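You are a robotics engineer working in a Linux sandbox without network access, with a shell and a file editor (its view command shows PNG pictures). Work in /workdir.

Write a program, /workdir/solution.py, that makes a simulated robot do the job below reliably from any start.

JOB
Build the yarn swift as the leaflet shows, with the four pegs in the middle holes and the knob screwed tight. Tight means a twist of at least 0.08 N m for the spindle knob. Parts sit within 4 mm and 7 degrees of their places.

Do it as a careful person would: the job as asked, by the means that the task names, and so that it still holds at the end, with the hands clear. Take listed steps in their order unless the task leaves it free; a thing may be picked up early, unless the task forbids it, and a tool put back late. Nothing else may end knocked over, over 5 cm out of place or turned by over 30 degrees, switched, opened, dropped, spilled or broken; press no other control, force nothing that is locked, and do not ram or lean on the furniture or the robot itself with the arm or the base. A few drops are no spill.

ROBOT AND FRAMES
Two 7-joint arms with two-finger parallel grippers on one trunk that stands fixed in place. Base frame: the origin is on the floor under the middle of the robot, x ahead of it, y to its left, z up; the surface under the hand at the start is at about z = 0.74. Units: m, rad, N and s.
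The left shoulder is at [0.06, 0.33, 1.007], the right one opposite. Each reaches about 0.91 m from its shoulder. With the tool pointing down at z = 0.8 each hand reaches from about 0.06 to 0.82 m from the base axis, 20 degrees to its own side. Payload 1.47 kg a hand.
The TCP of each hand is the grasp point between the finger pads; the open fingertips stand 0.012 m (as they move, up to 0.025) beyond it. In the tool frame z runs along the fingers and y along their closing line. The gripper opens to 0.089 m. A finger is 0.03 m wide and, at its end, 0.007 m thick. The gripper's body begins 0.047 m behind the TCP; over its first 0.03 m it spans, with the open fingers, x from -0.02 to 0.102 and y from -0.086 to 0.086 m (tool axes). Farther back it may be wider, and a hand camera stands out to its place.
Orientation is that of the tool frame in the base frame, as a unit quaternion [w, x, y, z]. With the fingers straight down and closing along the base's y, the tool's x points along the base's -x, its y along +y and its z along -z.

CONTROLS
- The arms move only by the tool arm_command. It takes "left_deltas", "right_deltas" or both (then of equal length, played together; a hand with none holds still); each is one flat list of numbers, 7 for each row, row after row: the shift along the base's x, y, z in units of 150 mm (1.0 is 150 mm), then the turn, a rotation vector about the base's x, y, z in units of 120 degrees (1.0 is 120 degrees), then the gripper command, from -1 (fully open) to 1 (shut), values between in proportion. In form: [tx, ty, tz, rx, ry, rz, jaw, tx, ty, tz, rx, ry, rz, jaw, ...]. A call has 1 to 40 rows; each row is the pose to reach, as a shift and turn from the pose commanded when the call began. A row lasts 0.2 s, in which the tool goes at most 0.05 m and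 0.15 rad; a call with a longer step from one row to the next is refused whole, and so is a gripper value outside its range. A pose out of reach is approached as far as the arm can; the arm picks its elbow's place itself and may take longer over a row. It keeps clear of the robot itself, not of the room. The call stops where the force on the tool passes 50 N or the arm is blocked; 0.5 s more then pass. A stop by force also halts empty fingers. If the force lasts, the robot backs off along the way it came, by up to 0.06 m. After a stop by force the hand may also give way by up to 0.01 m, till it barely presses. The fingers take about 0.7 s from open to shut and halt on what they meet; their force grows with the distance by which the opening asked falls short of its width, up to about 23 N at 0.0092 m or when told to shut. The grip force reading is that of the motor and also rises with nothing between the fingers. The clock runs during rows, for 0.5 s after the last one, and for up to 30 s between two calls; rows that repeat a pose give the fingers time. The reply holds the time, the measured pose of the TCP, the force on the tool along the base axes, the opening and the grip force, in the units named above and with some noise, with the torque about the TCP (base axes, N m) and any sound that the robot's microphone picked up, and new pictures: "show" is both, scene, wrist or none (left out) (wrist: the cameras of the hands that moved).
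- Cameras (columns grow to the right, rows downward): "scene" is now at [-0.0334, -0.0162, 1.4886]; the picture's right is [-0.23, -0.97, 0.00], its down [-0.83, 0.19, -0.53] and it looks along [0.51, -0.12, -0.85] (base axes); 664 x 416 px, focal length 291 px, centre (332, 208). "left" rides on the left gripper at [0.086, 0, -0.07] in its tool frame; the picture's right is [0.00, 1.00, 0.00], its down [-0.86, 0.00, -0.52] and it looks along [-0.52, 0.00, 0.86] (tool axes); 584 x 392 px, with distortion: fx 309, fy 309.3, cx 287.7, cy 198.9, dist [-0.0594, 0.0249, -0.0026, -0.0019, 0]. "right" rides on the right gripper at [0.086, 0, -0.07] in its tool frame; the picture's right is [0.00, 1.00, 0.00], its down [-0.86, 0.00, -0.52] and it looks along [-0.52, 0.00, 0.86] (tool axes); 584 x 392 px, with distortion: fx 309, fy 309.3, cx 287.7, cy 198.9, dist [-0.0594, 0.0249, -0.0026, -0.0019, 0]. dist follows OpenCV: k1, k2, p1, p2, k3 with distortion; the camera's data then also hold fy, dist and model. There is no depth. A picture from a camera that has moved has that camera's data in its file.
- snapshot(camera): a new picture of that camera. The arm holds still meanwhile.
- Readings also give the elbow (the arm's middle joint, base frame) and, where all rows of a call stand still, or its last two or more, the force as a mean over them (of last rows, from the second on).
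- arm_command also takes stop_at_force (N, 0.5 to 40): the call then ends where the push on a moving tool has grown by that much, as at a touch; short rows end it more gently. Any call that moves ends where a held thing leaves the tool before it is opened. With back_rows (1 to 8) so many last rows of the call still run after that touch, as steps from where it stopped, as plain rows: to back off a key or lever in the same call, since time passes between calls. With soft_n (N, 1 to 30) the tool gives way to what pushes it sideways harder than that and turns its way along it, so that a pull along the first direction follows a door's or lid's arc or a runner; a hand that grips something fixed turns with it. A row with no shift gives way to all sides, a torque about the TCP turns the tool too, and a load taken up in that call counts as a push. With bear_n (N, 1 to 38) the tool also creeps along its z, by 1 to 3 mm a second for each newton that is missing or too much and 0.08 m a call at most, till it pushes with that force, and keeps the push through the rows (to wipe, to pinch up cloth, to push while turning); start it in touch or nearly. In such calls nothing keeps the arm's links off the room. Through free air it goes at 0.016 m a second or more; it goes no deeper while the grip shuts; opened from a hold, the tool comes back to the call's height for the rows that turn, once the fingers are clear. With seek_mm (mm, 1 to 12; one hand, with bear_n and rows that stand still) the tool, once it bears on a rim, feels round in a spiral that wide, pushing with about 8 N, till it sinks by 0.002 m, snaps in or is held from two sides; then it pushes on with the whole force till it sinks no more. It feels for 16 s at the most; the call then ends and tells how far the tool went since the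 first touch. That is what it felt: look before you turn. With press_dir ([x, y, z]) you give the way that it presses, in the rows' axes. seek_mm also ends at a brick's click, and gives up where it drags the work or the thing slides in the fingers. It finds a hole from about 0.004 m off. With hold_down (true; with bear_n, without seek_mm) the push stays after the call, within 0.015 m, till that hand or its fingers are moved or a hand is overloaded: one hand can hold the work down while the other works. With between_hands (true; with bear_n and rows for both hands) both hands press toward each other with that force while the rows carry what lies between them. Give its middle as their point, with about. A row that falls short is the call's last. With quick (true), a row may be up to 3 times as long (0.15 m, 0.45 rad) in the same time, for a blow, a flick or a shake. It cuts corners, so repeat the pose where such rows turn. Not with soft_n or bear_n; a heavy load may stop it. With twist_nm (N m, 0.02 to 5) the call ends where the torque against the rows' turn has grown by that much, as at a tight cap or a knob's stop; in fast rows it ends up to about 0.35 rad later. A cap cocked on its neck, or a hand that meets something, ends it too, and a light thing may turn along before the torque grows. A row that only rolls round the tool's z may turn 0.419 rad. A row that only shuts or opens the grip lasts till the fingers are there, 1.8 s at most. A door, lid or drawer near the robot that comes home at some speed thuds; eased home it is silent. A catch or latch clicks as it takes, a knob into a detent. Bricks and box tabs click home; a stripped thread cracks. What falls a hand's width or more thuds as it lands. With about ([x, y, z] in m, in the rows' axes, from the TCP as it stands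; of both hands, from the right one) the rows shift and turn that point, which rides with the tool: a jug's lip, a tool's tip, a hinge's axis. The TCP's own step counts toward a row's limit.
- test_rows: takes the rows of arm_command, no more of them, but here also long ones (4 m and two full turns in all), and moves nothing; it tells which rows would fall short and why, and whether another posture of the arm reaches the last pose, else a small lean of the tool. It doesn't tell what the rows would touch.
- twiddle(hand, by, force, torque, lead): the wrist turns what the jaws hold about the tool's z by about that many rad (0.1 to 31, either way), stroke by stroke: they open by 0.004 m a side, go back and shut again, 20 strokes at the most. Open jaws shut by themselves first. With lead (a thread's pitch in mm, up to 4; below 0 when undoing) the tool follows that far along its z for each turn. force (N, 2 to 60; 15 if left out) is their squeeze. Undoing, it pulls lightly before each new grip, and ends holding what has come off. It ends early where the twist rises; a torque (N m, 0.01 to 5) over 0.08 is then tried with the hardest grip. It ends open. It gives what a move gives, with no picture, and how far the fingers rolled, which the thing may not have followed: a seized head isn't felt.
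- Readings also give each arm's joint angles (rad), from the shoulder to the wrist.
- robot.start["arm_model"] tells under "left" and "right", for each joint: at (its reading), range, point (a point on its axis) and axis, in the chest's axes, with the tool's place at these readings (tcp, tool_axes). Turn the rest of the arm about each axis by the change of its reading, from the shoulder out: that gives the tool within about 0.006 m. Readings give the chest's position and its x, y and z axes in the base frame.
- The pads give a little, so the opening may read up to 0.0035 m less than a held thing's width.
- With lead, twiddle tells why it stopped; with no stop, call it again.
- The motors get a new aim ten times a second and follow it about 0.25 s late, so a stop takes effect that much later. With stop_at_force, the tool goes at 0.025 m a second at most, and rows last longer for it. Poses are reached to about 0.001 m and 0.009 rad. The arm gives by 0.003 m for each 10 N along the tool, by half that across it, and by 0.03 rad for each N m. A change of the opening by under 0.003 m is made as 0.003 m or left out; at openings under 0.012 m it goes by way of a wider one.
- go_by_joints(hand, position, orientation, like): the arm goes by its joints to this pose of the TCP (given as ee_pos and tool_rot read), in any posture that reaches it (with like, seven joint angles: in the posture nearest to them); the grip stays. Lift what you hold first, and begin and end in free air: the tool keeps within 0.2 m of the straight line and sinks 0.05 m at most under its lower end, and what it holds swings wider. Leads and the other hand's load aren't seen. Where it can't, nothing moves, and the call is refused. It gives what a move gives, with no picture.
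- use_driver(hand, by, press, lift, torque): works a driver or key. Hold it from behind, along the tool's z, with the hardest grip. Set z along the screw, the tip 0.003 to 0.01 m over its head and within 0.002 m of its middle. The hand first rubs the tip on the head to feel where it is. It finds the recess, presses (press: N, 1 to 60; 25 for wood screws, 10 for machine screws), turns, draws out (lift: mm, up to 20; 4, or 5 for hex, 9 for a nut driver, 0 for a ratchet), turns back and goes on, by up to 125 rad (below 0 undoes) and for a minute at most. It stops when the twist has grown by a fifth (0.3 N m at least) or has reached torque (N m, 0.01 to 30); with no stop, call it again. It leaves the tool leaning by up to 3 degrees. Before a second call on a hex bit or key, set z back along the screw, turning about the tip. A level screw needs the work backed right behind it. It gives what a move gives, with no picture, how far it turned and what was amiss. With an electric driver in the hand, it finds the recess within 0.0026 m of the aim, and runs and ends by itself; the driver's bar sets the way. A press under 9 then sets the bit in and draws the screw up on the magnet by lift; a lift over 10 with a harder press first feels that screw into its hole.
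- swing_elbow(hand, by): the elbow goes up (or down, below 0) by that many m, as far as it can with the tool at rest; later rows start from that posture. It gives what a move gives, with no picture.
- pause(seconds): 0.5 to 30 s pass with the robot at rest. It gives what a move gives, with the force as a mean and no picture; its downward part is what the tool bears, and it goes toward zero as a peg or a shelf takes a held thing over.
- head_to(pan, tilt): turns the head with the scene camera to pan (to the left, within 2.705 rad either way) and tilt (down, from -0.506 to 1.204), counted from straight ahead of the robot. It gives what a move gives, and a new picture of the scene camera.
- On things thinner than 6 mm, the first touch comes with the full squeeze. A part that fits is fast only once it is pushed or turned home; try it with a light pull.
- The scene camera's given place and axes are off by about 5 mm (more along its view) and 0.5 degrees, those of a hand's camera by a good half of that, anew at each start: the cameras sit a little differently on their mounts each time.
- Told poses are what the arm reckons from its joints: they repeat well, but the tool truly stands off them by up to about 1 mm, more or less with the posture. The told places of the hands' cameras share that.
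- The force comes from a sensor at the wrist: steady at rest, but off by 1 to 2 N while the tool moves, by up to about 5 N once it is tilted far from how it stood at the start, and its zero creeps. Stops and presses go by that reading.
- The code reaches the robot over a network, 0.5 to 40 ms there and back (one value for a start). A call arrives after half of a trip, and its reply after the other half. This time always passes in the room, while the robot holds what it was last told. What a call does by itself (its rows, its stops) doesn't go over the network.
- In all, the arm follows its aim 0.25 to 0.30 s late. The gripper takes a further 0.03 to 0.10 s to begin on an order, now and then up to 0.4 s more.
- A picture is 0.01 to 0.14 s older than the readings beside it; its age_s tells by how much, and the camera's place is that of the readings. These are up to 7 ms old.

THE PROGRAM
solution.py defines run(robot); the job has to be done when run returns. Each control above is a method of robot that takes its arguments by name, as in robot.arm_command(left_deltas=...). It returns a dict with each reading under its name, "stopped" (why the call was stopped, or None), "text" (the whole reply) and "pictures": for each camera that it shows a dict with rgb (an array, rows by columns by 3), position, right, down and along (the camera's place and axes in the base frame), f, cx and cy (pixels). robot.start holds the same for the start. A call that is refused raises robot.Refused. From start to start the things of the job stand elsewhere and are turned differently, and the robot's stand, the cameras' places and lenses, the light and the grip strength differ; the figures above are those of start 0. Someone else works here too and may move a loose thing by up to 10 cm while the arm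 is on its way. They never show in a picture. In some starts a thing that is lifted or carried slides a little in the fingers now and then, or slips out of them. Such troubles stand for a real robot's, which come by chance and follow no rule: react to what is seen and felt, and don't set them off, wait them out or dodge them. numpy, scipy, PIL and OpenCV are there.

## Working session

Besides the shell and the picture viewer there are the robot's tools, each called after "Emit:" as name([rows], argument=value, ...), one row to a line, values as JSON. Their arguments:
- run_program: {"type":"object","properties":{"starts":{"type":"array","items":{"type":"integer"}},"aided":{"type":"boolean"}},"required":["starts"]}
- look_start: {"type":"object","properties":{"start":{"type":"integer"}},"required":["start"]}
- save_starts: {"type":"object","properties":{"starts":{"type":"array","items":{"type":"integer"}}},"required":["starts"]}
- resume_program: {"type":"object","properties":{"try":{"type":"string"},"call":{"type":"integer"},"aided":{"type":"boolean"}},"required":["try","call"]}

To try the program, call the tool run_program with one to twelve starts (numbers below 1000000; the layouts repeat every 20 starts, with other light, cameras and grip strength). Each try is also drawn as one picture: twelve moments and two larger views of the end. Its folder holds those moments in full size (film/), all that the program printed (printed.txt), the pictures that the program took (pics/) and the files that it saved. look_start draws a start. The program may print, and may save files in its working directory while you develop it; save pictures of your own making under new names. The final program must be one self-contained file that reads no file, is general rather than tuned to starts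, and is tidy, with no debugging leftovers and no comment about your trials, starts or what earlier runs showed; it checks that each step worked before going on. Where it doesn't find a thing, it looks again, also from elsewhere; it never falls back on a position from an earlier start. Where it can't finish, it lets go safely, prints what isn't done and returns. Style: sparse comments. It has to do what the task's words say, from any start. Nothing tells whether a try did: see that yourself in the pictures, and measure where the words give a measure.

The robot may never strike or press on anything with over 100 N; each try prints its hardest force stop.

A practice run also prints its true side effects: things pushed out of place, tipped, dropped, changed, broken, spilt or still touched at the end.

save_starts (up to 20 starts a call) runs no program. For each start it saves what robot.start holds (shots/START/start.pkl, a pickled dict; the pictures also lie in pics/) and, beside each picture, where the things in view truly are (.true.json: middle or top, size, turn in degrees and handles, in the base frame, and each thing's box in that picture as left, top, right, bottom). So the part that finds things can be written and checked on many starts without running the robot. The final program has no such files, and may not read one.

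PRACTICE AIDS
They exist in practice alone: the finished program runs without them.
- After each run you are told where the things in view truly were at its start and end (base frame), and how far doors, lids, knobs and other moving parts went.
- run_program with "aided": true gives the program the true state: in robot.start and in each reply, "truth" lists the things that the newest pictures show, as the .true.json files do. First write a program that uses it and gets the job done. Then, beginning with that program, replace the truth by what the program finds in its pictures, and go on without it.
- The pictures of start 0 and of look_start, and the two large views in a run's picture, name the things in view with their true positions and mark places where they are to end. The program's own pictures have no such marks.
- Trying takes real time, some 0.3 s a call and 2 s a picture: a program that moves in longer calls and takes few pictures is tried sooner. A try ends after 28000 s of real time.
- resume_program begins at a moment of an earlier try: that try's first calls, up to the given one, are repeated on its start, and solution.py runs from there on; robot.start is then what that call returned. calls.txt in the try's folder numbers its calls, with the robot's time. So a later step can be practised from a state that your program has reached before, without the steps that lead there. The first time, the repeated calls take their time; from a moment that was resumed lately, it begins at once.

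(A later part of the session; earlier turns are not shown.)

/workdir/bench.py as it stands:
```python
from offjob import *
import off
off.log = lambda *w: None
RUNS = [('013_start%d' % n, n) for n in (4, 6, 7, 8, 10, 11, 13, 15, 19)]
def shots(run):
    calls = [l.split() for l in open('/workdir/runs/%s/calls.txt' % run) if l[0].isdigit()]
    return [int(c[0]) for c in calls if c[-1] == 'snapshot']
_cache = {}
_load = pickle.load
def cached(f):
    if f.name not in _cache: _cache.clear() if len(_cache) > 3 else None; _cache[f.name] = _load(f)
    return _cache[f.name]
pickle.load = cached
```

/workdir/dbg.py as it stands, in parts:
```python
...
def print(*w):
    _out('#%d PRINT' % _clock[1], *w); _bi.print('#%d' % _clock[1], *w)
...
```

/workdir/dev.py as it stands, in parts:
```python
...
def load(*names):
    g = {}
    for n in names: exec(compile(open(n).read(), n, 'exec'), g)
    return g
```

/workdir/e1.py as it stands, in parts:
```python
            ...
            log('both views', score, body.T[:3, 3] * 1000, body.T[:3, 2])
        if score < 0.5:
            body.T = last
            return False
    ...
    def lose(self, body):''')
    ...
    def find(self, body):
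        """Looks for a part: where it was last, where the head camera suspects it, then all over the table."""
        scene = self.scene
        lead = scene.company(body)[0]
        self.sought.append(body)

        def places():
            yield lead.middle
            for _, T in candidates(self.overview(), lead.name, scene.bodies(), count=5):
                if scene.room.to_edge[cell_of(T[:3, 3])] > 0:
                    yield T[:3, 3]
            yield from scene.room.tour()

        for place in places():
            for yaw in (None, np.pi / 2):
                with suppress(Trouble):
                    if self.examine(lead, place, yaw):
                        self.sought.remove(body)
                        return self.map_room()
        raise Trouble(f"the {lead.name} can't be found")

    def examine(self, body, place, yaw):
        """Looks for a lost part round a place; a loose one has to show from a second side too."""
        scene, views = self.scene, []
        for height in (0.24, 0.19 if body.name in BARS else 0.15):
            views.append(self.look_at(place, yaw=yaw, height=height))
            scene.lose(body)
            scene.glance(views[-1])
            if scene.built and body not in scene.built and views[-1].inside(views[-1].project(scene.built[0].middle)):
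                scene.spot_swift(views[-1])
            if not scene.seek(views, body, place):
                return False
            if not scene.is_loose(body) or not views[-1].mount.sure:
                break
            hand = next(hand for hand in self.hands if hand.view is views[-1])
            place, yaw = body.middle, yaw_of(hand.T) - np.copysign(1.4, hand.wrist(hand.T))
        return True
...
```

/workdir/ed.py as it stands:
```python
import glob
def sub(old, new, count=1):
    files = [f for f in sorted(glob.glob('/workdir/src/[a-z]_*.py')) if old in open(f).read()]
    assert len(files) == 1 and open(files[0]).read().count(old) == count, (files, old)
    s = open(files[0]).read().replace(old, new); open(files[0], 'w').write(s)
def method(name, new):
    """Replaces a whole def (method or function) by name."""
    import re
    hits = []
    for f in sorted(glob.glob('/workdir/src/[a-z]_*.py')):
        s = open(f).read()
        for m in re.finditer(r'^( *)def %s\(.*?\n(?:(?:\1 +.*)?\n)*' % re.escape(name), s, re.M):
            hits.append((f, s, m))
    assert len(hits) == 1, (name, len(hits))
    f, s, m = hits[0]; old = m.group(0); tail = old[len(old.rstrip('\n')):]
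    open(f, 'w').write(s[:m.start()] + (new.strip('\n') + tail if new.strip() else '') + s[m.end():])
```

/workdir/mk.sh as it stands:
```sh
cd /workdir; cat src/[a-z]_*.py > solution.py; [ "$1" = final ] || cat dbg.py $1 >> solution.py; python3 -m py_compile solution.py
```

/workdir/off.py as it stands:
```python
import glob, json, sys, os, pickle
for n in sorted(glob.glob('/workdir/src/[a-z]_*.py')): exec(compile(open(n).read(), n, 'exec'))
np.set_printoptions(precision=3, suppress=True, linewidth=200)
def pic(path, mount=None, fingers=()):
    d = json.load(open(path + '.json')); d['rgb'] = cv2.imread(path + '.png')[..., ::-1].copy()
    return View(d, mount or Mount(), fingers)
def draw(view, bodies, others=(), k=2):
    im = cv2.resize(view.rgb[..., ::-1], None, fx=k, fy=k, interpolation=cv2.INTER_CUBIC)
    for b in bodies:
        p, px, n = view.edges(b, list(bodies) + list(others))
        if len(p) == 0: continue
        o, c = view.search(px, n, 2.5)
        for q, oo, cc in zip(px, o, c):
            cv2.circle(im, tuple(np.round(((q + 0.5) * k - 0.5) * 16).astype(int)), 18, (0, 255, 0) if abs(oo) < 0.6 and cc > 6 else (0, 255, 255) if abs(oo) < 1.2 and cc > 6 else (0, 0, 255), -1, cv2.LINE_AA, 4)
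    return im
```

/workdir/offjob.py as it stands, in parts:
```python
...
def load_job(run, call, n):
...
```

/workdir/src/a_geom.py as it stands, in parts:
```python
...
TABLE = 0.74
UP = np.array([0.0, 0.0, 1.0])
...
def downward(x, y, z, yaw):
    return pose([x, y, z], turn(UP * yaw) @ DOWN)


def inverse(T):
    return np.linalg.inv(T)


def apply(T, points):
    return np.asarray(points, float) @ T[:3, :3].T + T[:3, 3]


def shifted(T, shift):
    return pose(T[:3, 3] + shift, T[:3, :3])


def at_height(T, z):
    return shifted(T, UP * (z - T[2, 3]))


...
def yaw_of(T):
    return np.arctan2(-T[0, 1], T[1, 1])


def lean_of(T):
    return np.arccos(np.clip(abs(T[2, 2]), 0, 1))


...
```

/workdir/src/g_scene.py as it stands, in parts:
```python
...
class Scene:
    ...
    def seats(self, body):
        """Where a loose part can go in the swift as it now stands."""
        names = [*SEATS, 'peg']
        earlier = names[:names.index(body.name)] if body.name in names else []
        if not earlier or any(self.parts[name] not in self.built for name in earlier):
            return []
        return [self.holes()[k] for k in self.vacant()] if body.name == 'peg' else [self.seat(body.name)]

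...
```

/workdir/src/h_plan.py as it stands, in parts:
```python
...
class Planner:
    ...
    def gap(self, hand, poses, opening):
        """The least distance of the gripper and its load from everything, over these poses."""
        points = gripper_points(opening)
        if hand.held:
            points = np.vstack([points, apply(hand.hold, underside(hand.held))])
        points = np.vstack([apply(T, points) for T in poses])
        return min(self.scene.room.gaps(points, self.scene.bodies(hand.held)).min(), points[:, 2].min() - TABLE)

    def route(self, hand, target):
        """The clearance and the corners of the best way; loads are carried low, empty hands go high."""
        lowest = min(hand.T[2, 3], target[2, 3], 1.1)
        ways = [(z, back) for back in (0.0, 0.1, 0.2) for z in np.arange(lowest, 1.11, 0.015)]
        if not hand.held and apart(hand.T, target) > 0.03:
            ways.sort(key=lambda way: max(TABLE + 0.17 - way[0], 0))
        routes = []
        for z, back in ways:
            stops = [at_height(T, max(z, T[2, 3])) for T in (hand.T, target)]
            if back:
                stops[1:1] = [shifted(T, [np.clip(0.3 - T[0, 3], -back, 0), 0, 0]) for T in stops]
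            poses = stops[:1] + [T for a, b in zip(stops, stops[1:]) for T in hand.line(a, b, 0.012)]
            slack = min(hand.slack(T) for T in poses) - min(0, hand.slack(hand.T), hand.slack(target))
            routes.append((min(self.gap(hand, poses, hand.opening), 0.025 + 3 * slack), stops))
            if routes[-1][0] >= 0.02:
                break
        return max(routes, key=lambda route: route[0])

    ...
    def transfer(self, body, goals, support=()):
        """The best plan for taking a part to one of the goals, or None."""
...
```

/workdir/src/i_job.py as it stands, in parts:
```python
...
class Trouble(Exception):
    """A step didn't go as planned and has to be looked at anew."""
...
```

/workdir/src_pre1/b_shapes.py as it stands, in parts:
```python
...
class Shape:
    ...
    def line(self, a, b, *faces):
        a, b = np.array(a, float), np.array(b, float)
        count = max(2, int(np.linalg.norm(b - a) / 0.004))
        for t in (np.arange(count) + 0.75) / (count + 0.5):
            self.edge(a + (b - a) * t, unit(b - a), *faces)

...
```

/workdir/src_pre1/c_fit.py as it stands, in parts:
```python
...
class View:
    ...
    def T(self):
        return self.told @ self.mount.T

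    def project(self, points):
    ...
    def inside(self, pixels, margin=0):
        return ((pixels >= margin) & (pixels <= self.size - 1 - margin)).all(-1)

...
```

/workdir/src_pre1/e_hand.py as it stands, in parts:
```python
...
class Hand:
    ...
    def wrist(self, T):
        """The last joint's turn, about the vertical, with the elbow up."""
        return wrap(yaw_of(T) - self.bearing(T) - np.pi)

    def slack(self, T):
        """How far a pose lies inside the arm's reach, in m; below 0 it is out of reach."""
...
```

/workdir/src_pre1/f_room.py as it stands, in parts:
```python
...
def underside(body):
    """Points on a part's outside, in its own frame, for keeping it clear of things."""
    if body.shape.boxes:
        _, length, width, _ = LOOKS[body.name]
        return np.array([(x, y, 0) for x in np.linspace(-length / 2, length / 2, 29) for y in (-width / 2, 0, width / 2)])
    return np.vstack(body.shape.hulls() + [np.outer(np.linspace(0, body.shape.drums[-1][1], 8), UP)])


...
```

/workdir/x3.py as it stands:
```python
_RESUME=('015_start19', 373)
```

Emit:
resume_program(try="015_start19", call=373)

```text
start 19: the program ran to its end; ended at 1166 s after 266 calls; force stops 0; side effects: none; picture: runs/017_start19/film.png
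truly, at the start (base frame, m): 
truly, at the end (base frame, m): spindle foot middle [0.552, -0.054, 0.772], turned 61.0 degrees; cross foot middle [0.552, -0.054, 0.749], turned -28.0 degrees; swift arm middle [0.552, -0.054, 0.786], turned 61.0 degrees; swift arm middle [0.552, -0.054, 0.786], turned -29.0 degrees; yarn peg middle [0.648, -0.107, 0.824], turned -73.0 degrees; yarn peg middle [0.581, -0.359, 0.747], turned 134.0 degrees; yarn peg middle [0.61, -0.162, 0.748], turned -143.0 degrees; yarn peg middle [0.499, -0.151, 0.824], turned -90.0 degrees; spindle knob middle [0.552, -0.054, 0.806], turned -142.0 degrees; pen blank middle [0.573, -0.477, 0.762], turned -90.0 degrees; pen blank middle [0.573, -0.533, 0.762], turned -90.0 degrees; pen rest middle [0.604, -0.505, 0.75], turned -90.0 degrees
truly, parts that move: door lever turns from 0 (shut) to 40 (open) degrees: -0 at the start, -0 to -0 on the way, -0 at the end
#444 find the peg: the peg can't be found
#459 set a peg: the peg slipped out of the fingers
#505 set a peg: no free way for the right arm
#523 set a peg: no free way for the right arm
#541 set a peg: no free way for the right arm
#559 set a peg: no free way for the right arm
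#577 set a peg: no free way for the right arm
#595 set a peg: no free way for the right arm
#613 set a peg: no free way for the right arm
#631 set a peg: no free way for the right arm
#639 Not done: set a peg; check the swift
```

```bash
cd /workdir && head -150 runs/017_start19/log.txt | cut -c1-190
```

```text
#373 0s step find the peg
   [1] track spindle foot+6 0.95 [550.6 -53.6 740.2] 60.7
   [2] track peg 0.11 [453.6  -1.9 779.3] 151.4
   [3] track peg 0.29 [ 467.8 -226.   748.1] -174.8
   [4] track peg 0.59 [ 507.3 -211.3  846.4] -18.0
   [5] track spindle foot+6 0.75 [551.4 -53.8 739.7] 60.5
   [6] track lower arm+2 0.87 [551.4 -54.1 777.8] 61.3
   [7] track spindle foot+3 0.40 [551.3 -53.7 739.7] 60.6
   [8] track peg 0.23 [454.2  -1.  781.1] 151.6
   [9] track peg 0.35 [ 389.1 -130.3  748.2] 89.6
   [10] track peg 0.47 [415.1   2.3 802.6] -89.2
   [11] track holder+2 0.94 [ 713.5 -304.2  740.5] 0.2
   [12] track spindle foot+6 0.89 [550.4 -52.7 740. ] 60.4
   [13] track peg 0.22 [ 497.8 -150.5  776.5] 61.5
   [14] track peg 0.67 [ 655.4 -548.7  748. ] -179.8
   [15] track peg 0.91 [ 657.5 -549.5  742.2] 177.7
   [16] track peg 0.00 [ 657.5 -549.5  742.2] 177.7
   [17] track peg 0.43 [ 648.8 -461.5  748.1] 179.1
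   [18] track peg 0.66 [ 675.9 -463.   763.4] -178.5
   [19] track holder+2 0.98 [ 713.7 -304.9  739.5] 0.2
   [20] track spindle foot+6 0.73 [550.8 -55.5 739.6] 60.4
   [21] track lower arm+2 0.84 [550.9 -56.4 777.7] 61.6
   [22] track spindle foot+3 0.67 [550.8 -55.9 739.6] 60.6
   [23] track peg 0.14 [ 688.2 -334.9  744.9] 0.2
   [24] track peg 0.44 [ 561.6 -547.   748.1] 1.1
   [25] track peg 0.48 [ 398.4 -558.4  762.3] 50.9
   [26] track peg 0.31 [ 501.3 -152.2  778.5] 61.6
   [27] track peg 0.50 [ 658.8 -459.7  748. ] -179.3
   [28] track peg 0.74 [ 656.3 -546.9  766. ] 178.0
   [29] track peg 0.00 [ 656.3 -546.9  766. ] 178.0
   [30] track peg 0.45 [ 553.7 -522.8  748.4] -1.0
   [31] track peg 0.73 [ 612.  -556.2  786. ] -92.7
#389 665s both views 0.055 [ 614.49 -552.05  794.43] [0.11 0.16 0.98]
   [32] track holder+2 0.98 [ 714.  -304.7  740. ] 0.2
   [33] track spindle foot+6 0.71 [551.1 -55.8 739.9] 60.4
   [34] track lower arm+2 0.89 [550.  -56.8 778. ] 62.7
   [35] track spindle foot+3 0.36 [549.9 -56.3 739.9] 61.1
   [36] track peg 0.14 [ 686.4 -277.1  746.9] 0.2
   [37] track peg 0.43 [ 563.8 -516.3  748.1] -0.6
   [38] track peg 0.65 [ 629.4 -553.1  793.3] -175.0
   [39] track peg 0.17 [ 496.5 -155.8  778.7] 62.7
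   [40] track peg 0.35 [ 554.2 -463.5  748. ] 2.9
   [41] track peg 0.53 [ 645.1 -548.1  800.9] -179.4
   [42] track holder+2 0.95 [ 713.7 -304.7  739.5] 0.3
   [43] track spindle foot+6 0.73 [550.3 -56.4 739.9] 61.3
   [44] track lower arm+2 0.80 [556.2 -54.8 778.3] 55.4
   [45] track spindle foot+3 0.40 [555.9 -54.4 740.2] 56.7
   [46] track peg 0.11 [ 684.8 -331.3  748.8] 0.2
   [47] track peg 0.39 [ 657.2 -549.6  748.2] -178.7
   [48] track peg 0.53 [ 550.  -553.2  765.9] -0.1
   [49] track spindle foot+6 0.49 [555.5 -52.6 740.2] 56.3
   [50] track lower arm+2 0.30 [556.9 -54.9 778. ] 84.5
   [51] track lower arm+2 0.00 [557.3 -53.1 778.3] 56.0
   [52] track peg 0.01 [ 684.8 -332.7  746.5] 0.3
   [53] track peg 0.29 [ 575.7 -806.3  748.1] 179.1
   [54] track peg 0.82 [ 511.9 -805.9  782.8] 1.7
   [55] track peg 0.00 [ 511.9 -805.9  782.8] 1.7
   [56] track peg 0.29 [ 575.  -805.5  748. ] 179.3
   [57] track peg 0.82 [ 502.1 -802.3  764.5] 11.2
#399 705s both views 0.024 [ 502.61 -802.11  765.3 ] [0.46 0.18 0.87]
   [58] track spindle foot+6 0.54 [554.6 -53.2 740.1] 57.0
   [59] track lower arm+2 0.26 [555.5 -54.4 778.1] 23.5
   [60] track lower arm+2 0.00 [557.  -53.6 778.3] 55.9
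   [61] track peg 0.01 [ 684.9 -332.7  746.5] 0.3
   [62] track peg 0.28 [ 486.1 -806.3  748.1] 0.9
   [63] track peg 0.84 [ 512.  -805.9  782.4] 1.7
   [64] track peg 0.00 [ 512.  -805.9  782.4] 1.7
   [65] track peg 0.29 [ 575.1 -805.6  748. ] 179.2
   [66] track peg 0.82 [ 502.2 -802.3  764.6] 11.2
#403 721s both views 0.03 [ 503.38 -801.86  766.69] [0.46 0.18 0.87]
   [67] track peg 0.25 [ 491.4 -146.4  778.7] 55.4
   [68] track peg 0.35 [ 659.1 -548.8  748.1] -179.0
   [69] track peg 0.85 [ 578.2 -507.9  892.6] 154.1
   [70] track holder+2 0.95 [ 713.6 -304.9  739.6] 0.2
   [71] track spindle foot+6 0.57 [554.7 -54.6 739.9] 55.5
   [72] track lower arm+2 0.80 [555.7 -55.2 778. ] 56.3
   [73] track spindle foot+3 0.36 [555.5 -54.8 739.9] 57.6
   [74] track peg 0.05 [ 683.9 -332.3  746.6] 0.2
   [75] track peg 0.38 [ 657.1 -515.4  748.2] -179.1
   [76] track peg 0.89 [ 579.3 -508.   894. ] 154.1
   [77] track peg 0.00 [ 579.3 -508.   894. ] 154.1
   [78] track peg 0.48 [531.3 283.6 748.1] -179.1
   [79] track peg 0.55 [560.1 284.7 758. ] 179.2
   [80] track peg 0.00 [ 579.3 -508.   894. ] 154.1
   [81] track peg 0.35 [595.5 282.1 747.9] -0.6
   [82] track peg 0.44 [604.3 277.2 774.3] -170.5
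   [83] track peg 0.10 [612.1  38.4 779. ] 56.3
   [84] track peg 0.44 [645.5 283.5 748.1] -0.7
   [85] track peg 0.54 [749.7 283.5 740.8] -179.4
   [86] track peg 0.00 [ 579.3 -508.   894. ] 154.1
   [87] track peg 0.40 [653.1 281.5 748.1] -178.9
   [88] track peg 0.45 [653.5 277.4 770.2] -179.4
   [89] track spindle foot+6 0.90 [552.3 -54.1 740.6] 57.9
   [90] track peg 0.14 [ 500.2 -151.1  779.8] 61.6
   [91] track peg 0.00 [ 579.3 -508.   894. ] 154.1
   [92] track peg 0.51 [457.8 -13.  774.5] 151.5
   [93] track peg 0.15 [455.5  -4.9 779.6] 151.5
   [94] track peg 0.00 [ 579.3 -508.   894. ] 154.1
   [95] track peg 0.68 [723.8 247.  780. ] -164.5
   [96] track peg 0.26 [454.   -3.8 781. ] 151.5
   [97] track peg 0.40 [ 389.7 -166.   748. ] 89.6
   [98] track peg 0.46 [ 408.3 -155.5  793.2] 87.8
   [99] track peg 0.23 [458.7  -2.6 779.1] 151.5
   [100] track peg 0.45 [387.7  94.5 748.1] -89.1
   [101] track peg 0.55 [390.7  87.8 761.6] -82.6
   [102] track peg 0.11 [457.9  -1.1 779.6] 151.5
   [103] track peg 0.40 [ 388.9 -182.6  748. ] -89.0
   [104] track peg 0.46 [399.8  33.  772.4] -88.2
   [105] track spindle foot+6 0.78 [551.4 -53.7 739.7] 58.8
   [106] track peg 0.10 [ 499.8 -151.5  777.3] 61.4
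   [107] track peg 0.26 [387.4 -76.1 748.2] -89.2
   [108] track peg 0.55 [ 463.9 -168.8  852.2] -67.1
   [109] track holder+2 0.98 [ 713.7 -304.9  740.1] 0.1
   [110] track spindle foot+6 0.90 [550.4 -53.4 740.3] 60.6
   [111] track peg 0.31 [ 497.9 -147.6  780.5] 61.5
   [112] track peg 0.31 [ 598.5 -231.9  748.1] -147.9
   [113] track peg 0.39 [452.4   7.9 782.8] 151.0
   [114] track spindle foot+6 0.84 [550.6 -53.8 739.5] 60.5
   [115] track peg 0.23 [453.5  -1.6 780.6] 151.6
   [116] track peg 0.13 [676.6 -60.7 748.1] 90.2
   [117] track peg 0.65 [821.4  -5.1 764.5] -102.9
   [118] track holder+2 0.97 [ 713.7 -304.7  740.4] 0.2
   [119] track peg 0.18 [ 497.2 -150.2  780.9] 61.2
   [120] track peg 0.43 [ 555.2 -523.1  748.3] -1.5
   [121] track peg 0.68 [ 600.6 -456.3  788.9] 5.4
   [122] track holder+2 0.92 [ 713.2 -304.8  739.5] 0.3
   [123] track spindle foot+6 0.78 [550.1 -54.  739.4] 60.8
   [124] track peg 0.51 [ 688.  -331.6  748.5] 0.3
   [125] track peg 0.42 [ 658.4 -462.2  748.2] 179.0
   [126] track peg 0.70 [ 657.  -460.9  741.7] -177.7
   [127] track peg 0.16 [ 501.5 -150.6  778.2] 61.5
   [128] track peg 0.36 [ 397.  -396.6  748.1] 168.1
   [129] track peg 0.49 [ 413.7 -467.6  798.6] 89.7
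   [130] track holder+2 0.98 [ 714.  -304.9  740. ] 0.4
   [131] track spindle foot+6 0.72 [551.4 -54.9 739.6] 60.7
   [132] track lower arm+2 0.82 [555.3 -49.  778.7] 69.0
   [133] track spindle foot+3 0.73 [555.  -48.6 740.6] 67.0
   [134] track peg 0.16 [ 687.1 -277.3  750.2] 0.4
   [135] track peg 0.63 [ 653.4 -461.7  748.2] 179.2
   [136] track peg 0.76 [ 639.9 -461.4  748.7] -176.9
   [137] track peg 0.00 [ 687.8 -333.1  746.9] 0.4
   [138] track peg 0.42 [ 553.6 -522.4  748.3] -1.3
   [139] track peg 0.59 [ 647.9 -463.5  769.9] -179.2
#444 PRINT find the peg: the peg can't be found
#444 864s step let go
#446 870s step set a peg
#446 870s plan peg 0.362 right [ 0.74 -0.28  0.83] -3.135 0.001
   [140] track holder+2 0.98 [ 713.7 -305.   739.8] 0.2
   [141] track holder+2 0.98 [ 713.1 -305.1  740.4] 0.2
   [142] track holder+2 0.98 [ 713.1 -305.5  740.3] 0.2
```

View /workdir/runs/017_start19/film.png

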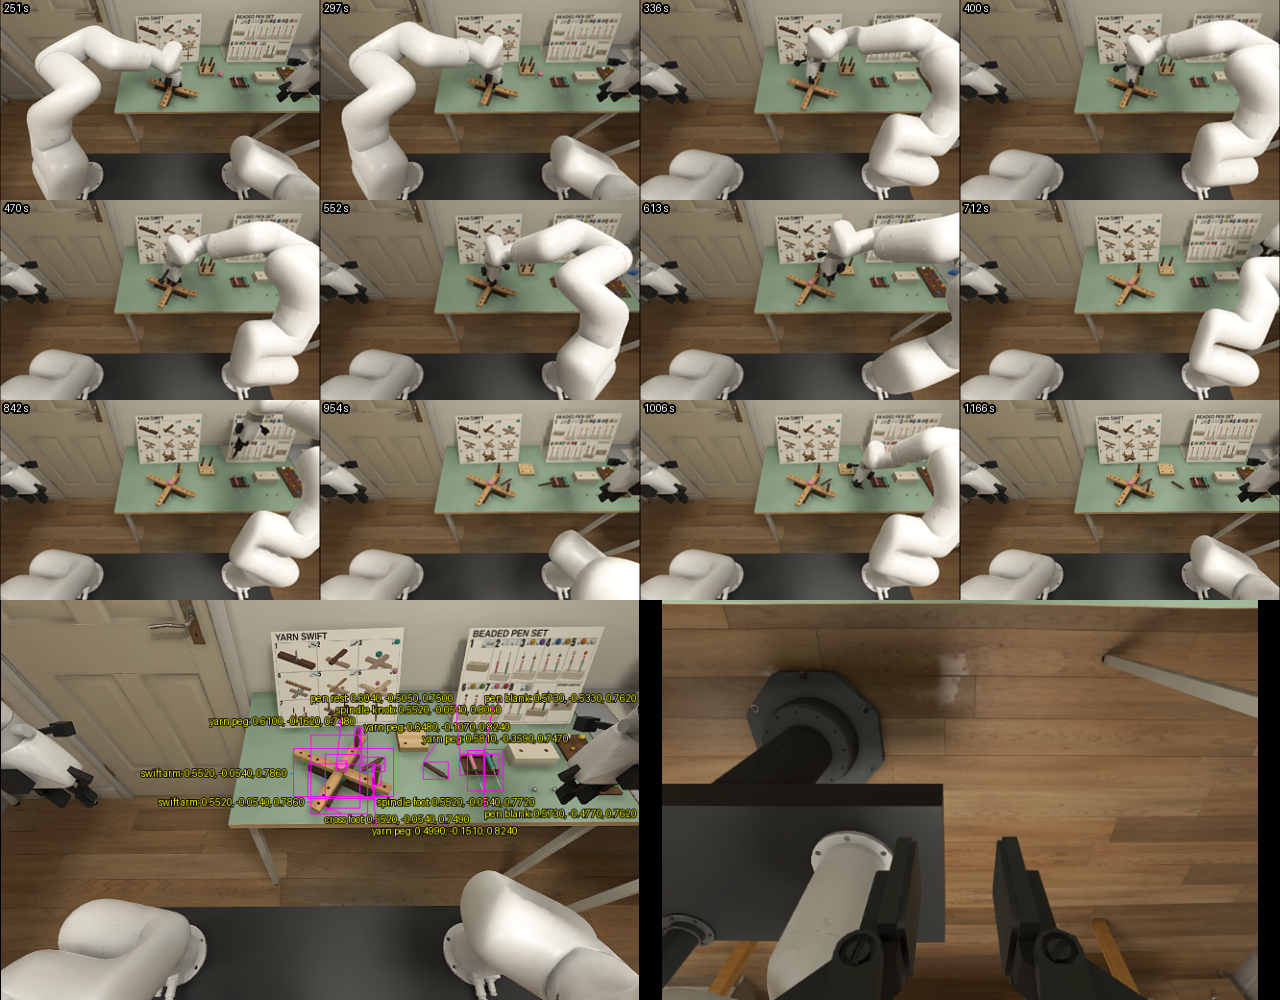

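```bash
cd /workdir && cat mont.py; ls runs/017_start19/pics | head -12; sed -n 150,260p runs/017_start19/log.txt | cut -c1-190; grep -n "" runs/017_start19/calls.txt | sed -n 370,384p
```

```text
import sys,cv2,numpy as np
def mont(files,out,cols=2,scale=1.0,crop=None):
    ims=[]
    for f in files:
        im=cv2.imread(f)
        if crop: im=im[crop[1]:crop[3],crop[0]:crop[2]]
        im=cv2.resize(im,None,fx=scale,fy=scale,interpolation=cv2.INTER_CUBIC if scale>1 else cv2.INTER_AREA)
        cv2.putText(im,f[-28:],(3,12),0,0.4,(0,255,255),1)
        ims.append(im)
    h=max(i.shape[0] for i in ims);w=max(i.shape[1] for i in ims)
    rows=(len(ims)+cols-1)//cols
    M=np.zeros((rows*h,cols*w,3),np.uint8)
    for k,i in enumerate(ims): M[k//cols*h:k//cols*h+i.shape[0],k%cols*w:k%cols*w+i.shape[1]]=i
    cv2.imwrite(out,M)
if __name__=='__main__':
    mont(sys.argv[4:],sys.argv[1],int(sys.argv[2]),float(sys.argv[3]))
423_right.json
423_right.png
425_right.json
425_right.png
427_scene.json
427_scene.png
429_right.json
429_right.png
431_right.json
431_right.png
433_right.json
433_right.png
   [142] track holder+2 0.98 [ 713.1 -305.5  740.3] 0.2
   [143] track peg 0.78 [ 741.9 -278.8  773.4] 0.2
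#458 887s hold peg 0.785 [ 0.42  0.86 82.59] [ 0.38 -0.17 -0.  ] 0.28
   !! 459 arm_command ['stopped in row 8 (right hand): the held thing left the tool; the commanded pose is now the measured one']
#459 PRINT set a peg: the peg slipped out of the fingers
#459 889s step let go
#461 892s step find the peg
   [144] track holder+1 0.98 [ 714.  -304.7  739.8] -0.2
   [145] track spindle foot+6 0.23 [553.1 -53.2 740.6] 63.4
   [146] track lower arm+2 0.99 [550.7 -53.8 778.3] 61.5
   [147] track spindle foot+3 0.79 [550.4 -53.7 740.2] 60.8
   [148] track peg 0.14 [ 740.2 -278.7  747.9] -0.2
   [149] track peg 0.96 [ 634.1 -199.2  747.8] 124.4
   [150] track spindle foot+6 0.93 [550.4 -53.6 739.7] 60.6
   [151] track peg 0.00 [ 634.1 -199.2  748.1] 124.4
   [152] track peg 0.90 [ 633.9 -199.   747.5] 124.5
   [153] track peg 0.90 [ 633.  -197.5  743.1] 124.5
#465 899s both views 0.901 [ 633.96 -199.06  747.78] [-0.57  0.82 -0.02]
#465 899s seated peg [  22.84 -142.91  -31.13] 89.289 63.25
#465 899s seated peg [-197.16 -142.91  -31.13] 89.289 63.25
#465 899s seated peg [-252.31   88.31  -29.75] 88.867 -27.226
#465 899s seated peg [-52.45 133.31   1.29] 89.066 -55.249
#465 899s seated peg [-52.45  77.31   1.29] 89.066 -55.249
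#465 899s seated peg [-108.45   77.31    1.29] 89.066 -55.249
#467 905s head [-0.07 -2.56 -1.98] [ 0.82 -0.57  0.46]
#467 905s step set a peg
#467 905s plan peg 0.344 right [ 0.74 -0.33  0.83] 3.138 0.0
   [154] track holder+1 0.97 [ 714.1 -305.2  740.3] -0.3
   [155] track holder+1 0.98 [ 713.4 -305.4  740.4] -0.3
   [156] track holder+1 0.98 [ 713.1 -305.5  740.4] -0.3
   [157] track peg 0.84 [ 741.6 -333.7  772.3] -0.3
#478 919s hold peg 0.843 [-0.8  -0.58 83.74] [ 1.26 -0.16 -0.  ] 0.14
   [158] track peg 0.79 [ 496.8 -150.1  834.9] 16.2
#480 922s hold peg 0.79 [-0.81 -0.86 83.77] [ 1.24 -0.06 -0.  ] 0.06
   [159] track spindle foot+6 0.92 [550.5 -53.7 740.5] 60.7
#480 922s miss [-1.27  0.73 23.82] [ 0.06  0.02 -0.26]
   [160] track peg 0.79 [ 498.4 -151.   811.3] 16.2
#482 924s hold peg 0.79 [-1.06 -0.21 83.99] [ 0.92 -0.04  0.  ] 0.079
   [161] track spindle foot+6 0.97 [550.6 -53.9 740.3] 60.8
#482 924s miss [ 0.32 -0.01  0.36] [-0.25 -0.07 -0.24]
#484 931s lowered -0.952 [ 0.2 -1.7  0.8] False
   [162] track spindle foot+6 0.88 [550.6 -53.7 739.9] 60.5
   [163] track peg 0.75 [ 497.8 -151.5  776.8] 16.8
#488 936s seated peg [-0.69 -0.29 -1.74] 0.262 0.242
#488 936s step find the peg
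   [164] track holder 0.96 [ 713.9 -304.6  740.9] -0.2
   [165] track spindle foot+7 0.90 [550.5 -51.8 739.6] 60.7
   [166] track peg 0.23 [452.9   0.1 778.4] 151.4
   [167] track peg 0.63 [ 595.8 -451.4  747.6] 101.5
   [168] track peg 0.85 [ 601.8 -453.8  771.6] 104.1
   [169] track peg 0.00 [ 601.8 -453.8  771.6] 104.1
   [170] track peg 0.80 [ 595.9 -452.6  747.9] 101.6
   [171] track peg 0.81 [ 596.6 -452.4  750.3] 103.4
#492 946s both views 0.718 [ 595.86 -452.68  747.3 ] [-0.19  0.98  0.01]
#492 946s seated peg [-439.65 -231.59  -30.4 ] 89.113 39.835
#492 946s seated peg [-341.51  330.22  -27.9 ] 88.757 -50.243
#492 946s seated peg [ -89.62 -120.37    0.38] 89.031 -78.649
#492 946s seated peg [ -89.62 -176.37    0.38] 89.031 -78.649
#492 946s seated peg [-145.62 -120.37    0.38] 89.031 -78.649
#492 946s seated peg [-145.62 -176.37    0.38] 89.031 -78.649
#494 955s head [-4.01 -2.51 -3.51] [ 0.8  -0.4   0.34]
#494 955s step set a peg
#494 955s plan peg 0.157 right [ 0.59 -0.4   0.77] -1.376 0.0
   [172] track peg 0.91 [ 596.  -452.4  748. ] 101.5
   [173] track holder 0.95 [ 714.2 -305.1  740.6] -0.3
   [174] track peg 0.75 [ 596.4 -453.   748. ] 101.6
   [175] track peg 0.54 [ 596.8 -453.2  748.1] 101.7
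   [176] track peg 0.74 [ 595.7 -453.2  773.4] 101.6
#505 968s hold peg 0.737 [-49.79   0.04  20.05] [ 0.01  0.13 -0.01] 0.15
#505 PRINT set a peg: no free way for the right arm
#505 968s step let go
   [177] track peg 0.78 [ 539.8 -405.4  778.1] 89.8
#507 974s hold peg 0.776 [-49.72  -0.05  20.41] [ 0.2   0.07 -0.01] 0.072
#512 983s step set a peg
#512 983s plan peg 0.148 right [ 0.54 -0.36  0.77] -1.57 0.004
   [178] track peg 0.93 [ 540.1 -404.1  747.5] 90.3
   [179] track holder 0.95 [ 714.1 -304.9  740. ] -0.4
   [180] track peg 0.71 [ 540.7 -404.7  747.9] 90.1
   [181] track peg 0.71 [ 540.7 -404.7  747.9] 90.1
   [182] track peg 0.78 [ 540.4 -405.1  748.2] 90.1
   [183] track peg 0.78 [ 540.1 -405.2  773.7] 90.2
#523 995s hold peg 0.775 [-50.67  -0.11  19.3 ] [-0.07  0.21  0.  ] 0.232
#523 PRINT set a peg: no free way for the right arm
#523 995s step let go
   [184] track peg 0.78 [ 548.5 -391.8  778.4] 45.2
#525 1000s hold peg 0.776 [-50.76   0.57  19.01] [-0.03  0.22  0.  ] 0.246
#530 1009s step set a peg
#530 1009s plan peg 0.125 right [ 0.58 -0.36  0.77] -2.353 0.002
   [185] track peg 0.93 [ 548.8 -391.   747.5] 45.3
   [186] track peg 0.82 [ 548.7 -391.7  747.8] 45.2
   [187] track peg 0.68 [ 548.6 -392.2  748.2] 45.2
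   [188] track peg 0.78 [ 548.9 -392.5  773.1] 45.3
#541 1020s hold peg 0.777 [-50.66   0.53  20.18] [-0.13  0.25 -0.01] 0.333
#541 PRINT set a peg: no free way for the right arm
#541 1020s step let go
   [189] track peg 0.78 [ 548.2 -390.9  778.3] 44.8
#543 1025s hold peg 0.778 [-50.62   0.26  20.51] [-0.12  0.26 -0.01] 0.332
#548 1034s step set a peg
#548 1034s plan peg 0.125 right [ 0.58 -0.36  0.77] -2.351 0.001
   [190] track peg 0.93 [ 548.8 -390.8  747.5] 45.2
   [191] track peg 0.72 [ 549.  -391.6  747.8] 45.1
   [192] track peg 0.72 [ 549.  -391.6  747.8] 45.1
   [193] track peg 0.78 [ 548.7 -392.2  748.2] 45.1
   [194] track peg 0.73 [ 548.6 -391.6  774.2] 45.1
#559 1046s hold peg 0.726 [-50.61   0.44  18.67] [ 0.04  0.28 -0.01] 0.499
#559 PRINT set a peg: no free way for the right arm
#559 1046s step let go
   [195] track peg 0.73 [ 548.4 -391.6  778.2] 45.1
#561 1050s hold peg 0.726 [-50.6    0.07  18.87] [ 0.07  0.28 -0.01] 0.513
#566 1059s step set a peg
#566 1059s plan peg 0.125 right [ 0.58 -0.36  0.77] -2.354 0.002
370:370 608.0 s arm_command
371:371 609.9 s arm_command
372:372 609.9 s snapshot
373:373 612.7 s arm_command
374:374 614.2 s arm_command
375:375 614.2 s snapshot
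376:376 621.4 s arm_command
377:377 621.5 s snapshot
378:378 630.5 s arm_command
379:379 631.5 s head_to
380:380 635.7 s arm_command
381:381 635.7 s snapshot
382:382 642.9 s arm_command
383:383 642.9 s snapshot
384:384 650.5 s arm_command
```

```bash
cd /workdir && python3 mont.py v/a.png 3 0.9 runs/017_start19/pics/42[357]*.png runs/017_start19/pics/4{29,31,33}*.png
```

```text
(no output)
```

View /workdir/v/a.png

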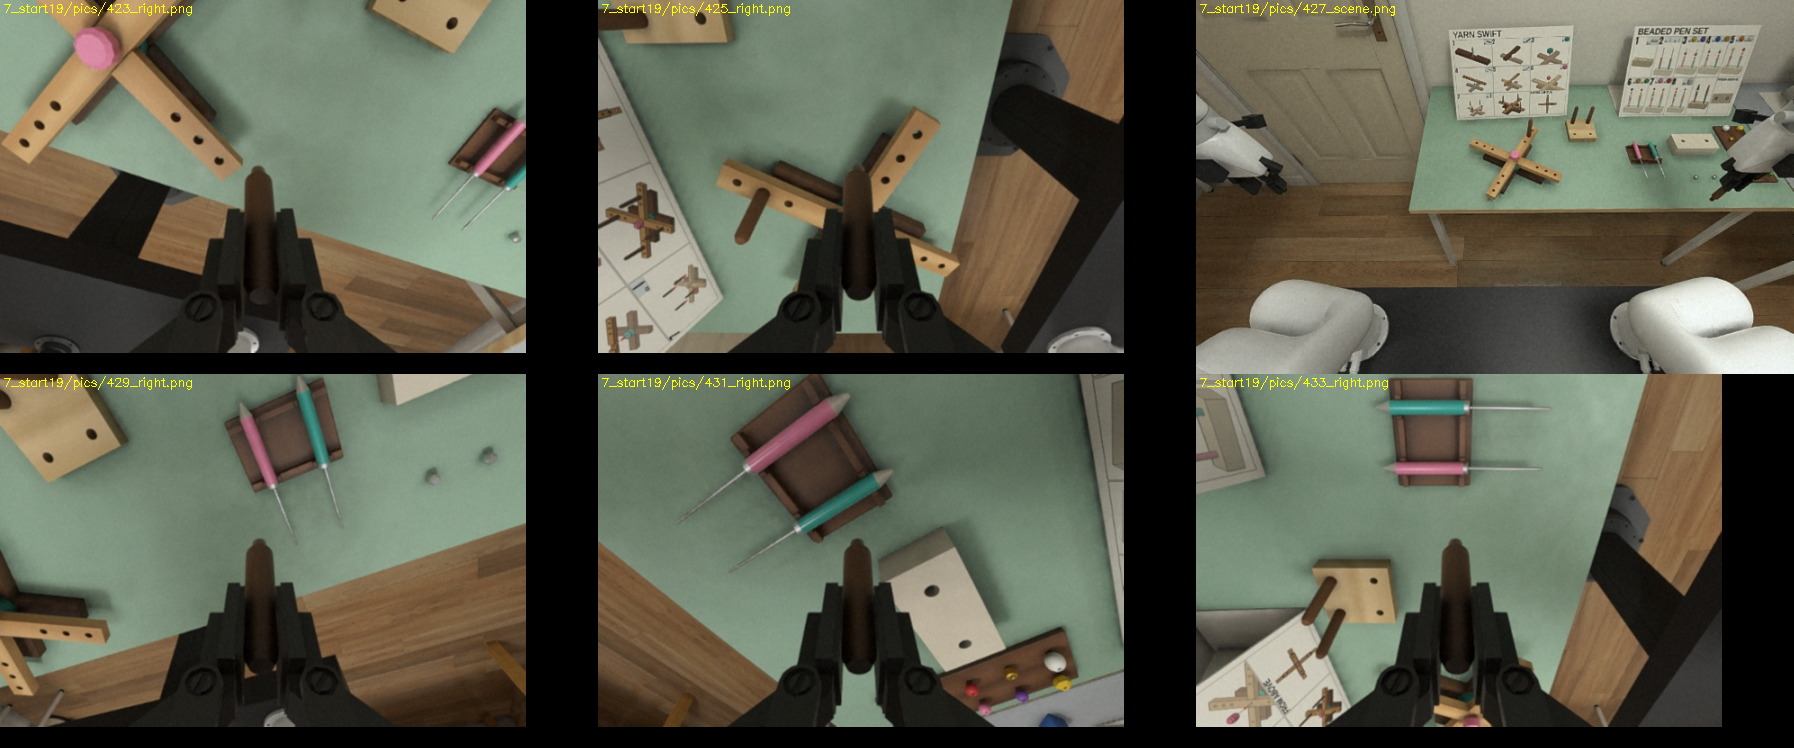

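```bash
cd /workdir && cat > t18.py <<'EOF'
from bench import *
import offjob, time
off.log = offjob._log
run='017_start19'
job=load_job(run,541,19); sc=job.scene; hand=job.hands[1]
st=pickle.load(open('runs/%s/states.pkl'%run,'rb')); print([k for k in st if 528<k<545])
job=load_job(run,530,19); sc=job.scene; hand=job.hands[1]
peg=[p for p in sc.pegs if p not in sc.built and not p.upright]
for p in peg:
    plan=job.planner.transfer(p,sc.seats(p),sc.built); print(plan and (plan.cost,plan.goal, plan.hand.side))
    if not plan: continue
    hand=plan.hand
    hand.T=shifted(plan.grasp,UP*0.025); hand.held=p; hand.hold=plan.hold; hand.opening=0.014
    target=shifted(plan.place@inverse(plan.hold),UP*0.057); print(target)
    for z in (0.85,0.9,0.95,1.0,1.05):
        a,b=at_height(hand.T,max(z,hand.T[2,3])),at_height(target,max(z,target[2,3]))
        poses=hand.line(a,b,0.012)
        print(z,min(hand.slack(T) for T in poses),job.planner.gap(hand,poses,0.014), np.array([hand.slack(T) for T in poses[::3]]), np.array([hand.wrist(T) for T in poses[::3]]))
    hand.held=None
EOF
python3 t18.py
```

```text
[530, 533, 535, 538, 541, 543]
(np.float64(0.12591160798478568), 1, 'right')
[[-0.019 -0.478  0.878  0.435]
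 [ 0.001 -0.878 -0.478  0.01 ]
 [ 1.    -0.008  0.017  0.885]
 [ 0.     0.     0.     1.   ]]
0.85 -0.03699194057542665 -0.005934471004003231 [ 0.094  0.071  0.044  0.015 -0.013 -0.033 -0.035 -0.015  0.021  0.062  0.065  0.045] [ 0.782  0.605  0.424  0.242  0.057 -0.13  -0.317 -0.503 -0.689 -0.874 -1.056 -1.235]
0.9 -0.0369561680876437 -0.006039512859600421 [ 0.094  0.07   0.042  0.012 -0.017 -0.035 -0.033 -0.008  0.031  0.073  0.057] [ 0.78   0.597  0.412  0.223  0.032 -0.16  -0.352 -0.545 -0.736 -0.925 -1.112]
0.95 -0.0369561680876437 0.028579505501452687 [ 0.094  0.07   0.042  0.012 -0.017 -0.035 -0.033 -0.008  0.031  0.073  0.057] [ 0.78   0.597  0.412  0.223  0.032 -0.16  -0.352 -0.545 -0.736 -0.925 -1.112]
1.0 -0.0369561680876437 0.07838121377762042 [ 0.094  0.07   0.042  0.012 -0.017 -0.035 -0.033 -0.008  0.031  0.073  0.057] [ 0.78   0.597  0.412  0.223  0.032 -0.16  -0.352 -0.545 -0.736 -0.925 -1.112]
1.05 -0.0369561680876437 0.12832275727459727 [ 0.094  0.07   0.042  0.012 -0.017 -0.035 -0.033 -0.008  0.031  0.073  0.057] [ 0.78   0.597  0.412  0.223  0.032 -0.16  -0.352 -0.545 -0.736 -0.925 -1.112]
(np.float64(1.5047118064702483), 1, 'right')
[[-0.019 -0.478  0.878  0.435]
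 [ 0.001 -0.878 -0.478  0.01 ]
 [ 1.    -0.008  0.017  0.885]
 [ 0.     0.     0.     1.   ]]
0.85 -0.06735114171417025 0.01732542811683228 [ 0.102  0.1    0.084  0.054  0.013 -0.033 -0.065 -0.054  0.002  0.065  0.045] [ 1.769  1.473  1.176  0.878  0.578  0.278 -0.024 -0.326 -0.628 -0.932 -1.235]
0.9 -0.06735114171417025 0.03339620752133327 [ 0.102  0.1    0.084  0.054  0.013 -0.033 -0.065 -0.054  0.002  0.065  0.045] [ 1.769  1.473  1.176  0.878  0.578  0.278 -0.024 -0.326 -0.628 -0.932 -1.235]
0.95 -0.06735114171417025 0.050285684762840704 [ 0.102  0.1    0.084  0.054  0.013 -0.033 -0.065 -0.054  0.002  0.065  0.045] [ 1.769  1.473  1.176  0.878  0.578  0.278 -0.024 -0.326 -0.628 -0.932 -1.235]
1.0 -0.06735114171417025 0.09206527611894444 [ 0.098  0.1    0.084  0.054  0.013 -0.033 -0.065 -0.054  0.002  0.065  0.045] [ 1.769  1.473  1.176  0.878  0.578  0.278 -0.024 -0.326 -0.628 -0.932 -1.235]
1.05 -0.06735114171417025 0.13876351717114987 [ 0.074  0.089  0.084  0.054  0.013 -0.033 -0.065 -0.054  0.002  0.065  0.045] [ 1.769  1.473  1.176  0.878  0.578  0.278 -0.024 -0.326 -0.628 -0.932 -1.235]
```

```bash
cd /workdir && cat > e2.py <<'EOF'
from ed import *
sub('''        ways = [(z, back) for back in (0.0, 0.1, 0.2) for z in np.arange(lowest, 1.11, 0.015)]
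''', '''        leaning = max(lean_of(hand.T), lean_of(target)) > 0.35
        ways = [(z, back, plumb) for back in (0.0, 0.1, 0.2) for plumb in {False, leaning} for z in np.arange(lowest, 1.11, 0.015)]
''')
sub('''        for z, back in ways:
            stops = [at_height(T, max(z, T[2, 3])) for T in (hand.T, target)]
            if back:
                stops[1:1] = [shifted(T, [np.clip(0.3 - T[0, 3], -back, 0), 0, 0]) for T in stops]
''', '''        for z, back, plumb in ways:
            stops = [at_height(T, max(z, T[2, 3])) for T in (hand.T, target)]
            if back or plumb:
                via = [downward(*T[:3, 3], yaw_of(T)) if plumb else T for T in stops]
                stops[1:1] = [shifted(T, [np.clip(0.3 - T[0, 3], -back, 0), 0, 0]) for T in via]
''')
sub('''        raise Trouble(f"the {lead.name} can't be found")''', '''        scene.lose(lead)
        raise Trouble(f"the {lead.name} can't be found")''')
sub('''views[-1].inside(views[-1].project(scene.built[0].middle)):''', '''views[-1].inside(views[-1].project(scene.built[0].middle), 60):''')
sub('''        if score < 0.5:
            body.T = last''', '''        if score < 0.5 or not -0.005 < apply(body.T, underside(body))[:, 2].min() - TABLE < 0.075:
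            body.T = last''')
EOF
python3 e2.py && echo "_RESUME=('017_start19', 530)" > x3.py && sh mk.sh x3.py
```

```text
(no output)
```

Emit:
resume_program(try="017_start19", call=530)

```text
start 19: the program ran to its end; ended at 2934 s after 635 calls; force stops 0; side effects: sw peg2 on the floor; picture: runs/018_start19/film.png
truly, at the start (base frame, m): 
truly, at the end (base frame, m): spindle foot middle [0.552, -0.054, 0.772], turned 61.0 degrees; cross foot middle [0.552, -0.054, 0.749], turned -28.0 degrees; swift arm middle [0.552, -0.054, 0.786], turned 61.0 degrees; swift arm middle [0.552, -0.054, 0.786], turned -29.0 degrees; yarn peg middle [0.648, -0.107, 0.824], turned -73.0 degrees; yarn peg middle [0.597, -0.462, 0.791], turned -114.0 degrees; yarn peg middle [0.255, 0.117, 0.008], turned -114.0 degrees; yarn peg middle [0.456, -0.001, 0.824], turned -44.0 degrees; spindle knob middle [0.552, -0.054, 0.806], turned -142.0 degrees; pen blank middle [0.573, -0.477, 0.762], turned -90.0 degrees; pen blank middle [0.573, -0.533, 0.762], turned -90.0 degrees; pen rest middle [0.604, -0.505, 0.75], turned -90.0 degrees
truly, parts that move: door lever turns from 0 (shut) to 40 (open) degrees: -0 at the start, -0 to -0 on the way, -0 at the end
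#533 set a peg: the peg is not where it was
#565 set a peg: the peg is not where it was
#638 find the peg: the peg can't be found
#714 find the peg: the peg can't be found
#793 find the peg: the peg can't be found
#865 find the peg: the peg can't be found
#937 find the peg: the peg can't be found
#1009 find the peg: the peg can't be found
#1082 set a peg: the peg is not where it was
#1164 find the peg: the peg can't be found
#1165 Not done: find the peg; set a peg; check the swift
```

```bash
cd /workdir && grep -v "seated peg \[.*\] 8[89]" runs/018_start19/log.txt | head -70 | cut -c1-190; ls runs/018_start19/pics | head -40 | grep png | tr '\n' ' '
```

```text
#530 0s step set a peg
#530 0s plan peg 0.125 right [ 0.58 -0.36  0.77] -2.353 0.002
   [1] track peg 0.00 [ 548.6 -392.6  748.1] 45.2
   [2] track peg 0.51 [ 636.2 -542.2  748.3] 89.5
#533 PRINT set a peg: the peg is not where it was
#533 1014s step let go
#533 1014s step find the peg
   [3] track peg 0.00 [ 548.6 -392.6  748.1] 45.2
   [4] track peg 0.48 [ 644.3 -459.6  748. ] 179.3
   [5] track peg 0.52 [ 644.2 -453.4  768.4] -171.3
   [6] track holder 0.92 [ 713.8 -305.6  740.4] 0.2
   [7] track spindle foot+7 0.90 [550.9 -53.5 738.4] 60.5
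   [8] track peg 0.95 [ 742.6 -333.   746.1] 0.2
   [9] track peg 0.55 [ 389.5 -474.4  748.1] 89.5
   [10] track holder 0.97 [ 713.2 -305.2  740.4] 0.2
   [11] track peg 0.73 [ 740.3 -333.   746. ] 0.2
   [12] track peg 0.43 [ 640.4 -542.8  748.4] 90.6
   [13] track peg 0.73 [ 740.1 -332.9  745.2] 0.2
#539 1028s both views 0.854 [ 741.9  -333.31  748.02] [-0.01 -0.    1.  ]
#539 1028s seated peg [-263.6  -301.27  -30.93] 0.22 -61.098
#539 1028s seated peg [-410.79  155.46  -28.3 ] 0.475 28.593
#539 1028s seated peg [56.56 -0.23  0.63] 0.431 -0.001
#539 1028s seated peg [ 56.56 -56.23   0.63] 0.431 -0.001
#539 1028s seated peg [ 0.56 -0.23  0.63] 0.431 -0.001
#539 1028s seated peg [  0.56 -56.23   0.63] 0.431 -0.001
#541 1036s head [-3.78 -3.41 -2.14] [ 0.74 -0.33  0.37]
#541 1036s step set a peg
#541 1036s plan peg 0.315 right [ 0.74 -0.33  0.83] -3.137 0.008
   [14] track holder+1 0.98 [ 713.6 -304.8  740.3] 0.2
   [15] track holder+1 0.97 [ 713.  -305.1  740. ] 0.3
   [16] track holder+1 0.97 [ 712.7 -305.1  740.1] 0.2
   [17] track peg 0.78 [ 741.4 -333.7  772.8] 0.2
#552 1050s hold peg 0.785 [-0.12  0.25 82.1 ] [ 0.93  0.01 -0.01] 0.189
   [18] track peg 0.91 [453.   -0.9 834.4] 46.8
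#554 1054s hold peg 0.906 [-0.7  -0.2  82.21] [ 0.94  0.06 -0.  ] 0.318
   [19] track spindle foot+7 0.82 [551.5 -54.1 740.2] 60.7
#554 1054s miss [-1.55  1.22 23.22] [-0.25  0.24  0.36]
   !! 555 arm_command ['heard: thud']
   [20] track peg 0.85 [455.3  -2.3 811.1] 46.3
#556 1056s hold peg 0.853 [-0.53 -0.43 82.28] [ 0.92  0.08 -0.  ] 0.315
   [21] track spindle foot+7 0.82 [551.2 -54.3 740. ] 60.7
#556 1056s miss [ 0.92 -0.11  0.04] [-0.29 -0.32 -0.16]
#558 1063s lowered -1.164 [-0.1 -1.5  0.8] False
   [22] track spindle foot+7 0.81 [551.3 -53.8 740.1] 60.6
   [23] track peg 0.75 [454.2  -2.1 777.6] 46.3
#562 1067s seated peg [-0.43 -0.18 -1.56] 0.07 -0.155
#562 1067s step set a peg
#562 1067s plan peg 0.668 right [ 0.61 -0.17  0.77] -0.968 1.0
   [24] track peg 0.00 [ 634.  -199.1  748.1] 124.5
   [25] track peg 0.00 [ 634.  -199.1  748.1] 124.5
#565 PRINT set a peg: the peg is not where it was
#565 1078s step let go
#565 1078s step find the peg
   [26] track holder 0.97 [ 714.3 -304.7  740.1] 0.3
   [27] track spindle foot+8 0.88 [551.  -53.7 740.3] 60.7
   [28] track peg 0.12 [606.2  44.1 779.7] 61.5
   [29] track peg 0.00 [ 634.  -199.1  748.1] 124.5
   [30] track peg 0.37 [ 457.8 -105.3  810.9] 177.4
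   [31] track spindle foot+8 0.81 [551.1 -53.9 739.3] 60.6
   [32] track peg 0.13 [605.3  43.2 780.5] 61.4
   [33] track peg 0.00 [ 634.  -199.1  748.1] 124.5
   [34] track peg 0.56 [765.4 -73.9 842.9] -24.8
   [35] track holder 0.96 [ 714.1 -304.9  740.7] 0.4
   [36] track peg 0.06 [ 744.5 -277.4  747.7] 0.4
   [37] track peg 0.56 [ 644.8 -548.7  748.2] -179.8
   [38] track peg 0.83 [ 563.3 -550.9  736. ] 4.1
   [39] track holder 0.94 [ 713.9 -305.1  740.1] 0.4
   [40] track peg 0.20 [ 744.5 -334.8  746.8] 0.4
   [41] track peg 0.42 [ 561.3 -488.5  748.1] 1.4
   [42] track peg 0.65 [ 595.9 -429.4  765.4] -79.0
1001_right.png 1003_right.png 1005_right.png 1007_right.png 1009_right.png 1011_right.png 1013_right.png 1016_scene.png 1018_right.png 1020_right.png 1022_right.png 1024_right.png 1026_right.png 1028_right.png 1030_right.png 1032_right.png 1034_right.png 1036_right.png 1038_right.png 1040_right.png 
```

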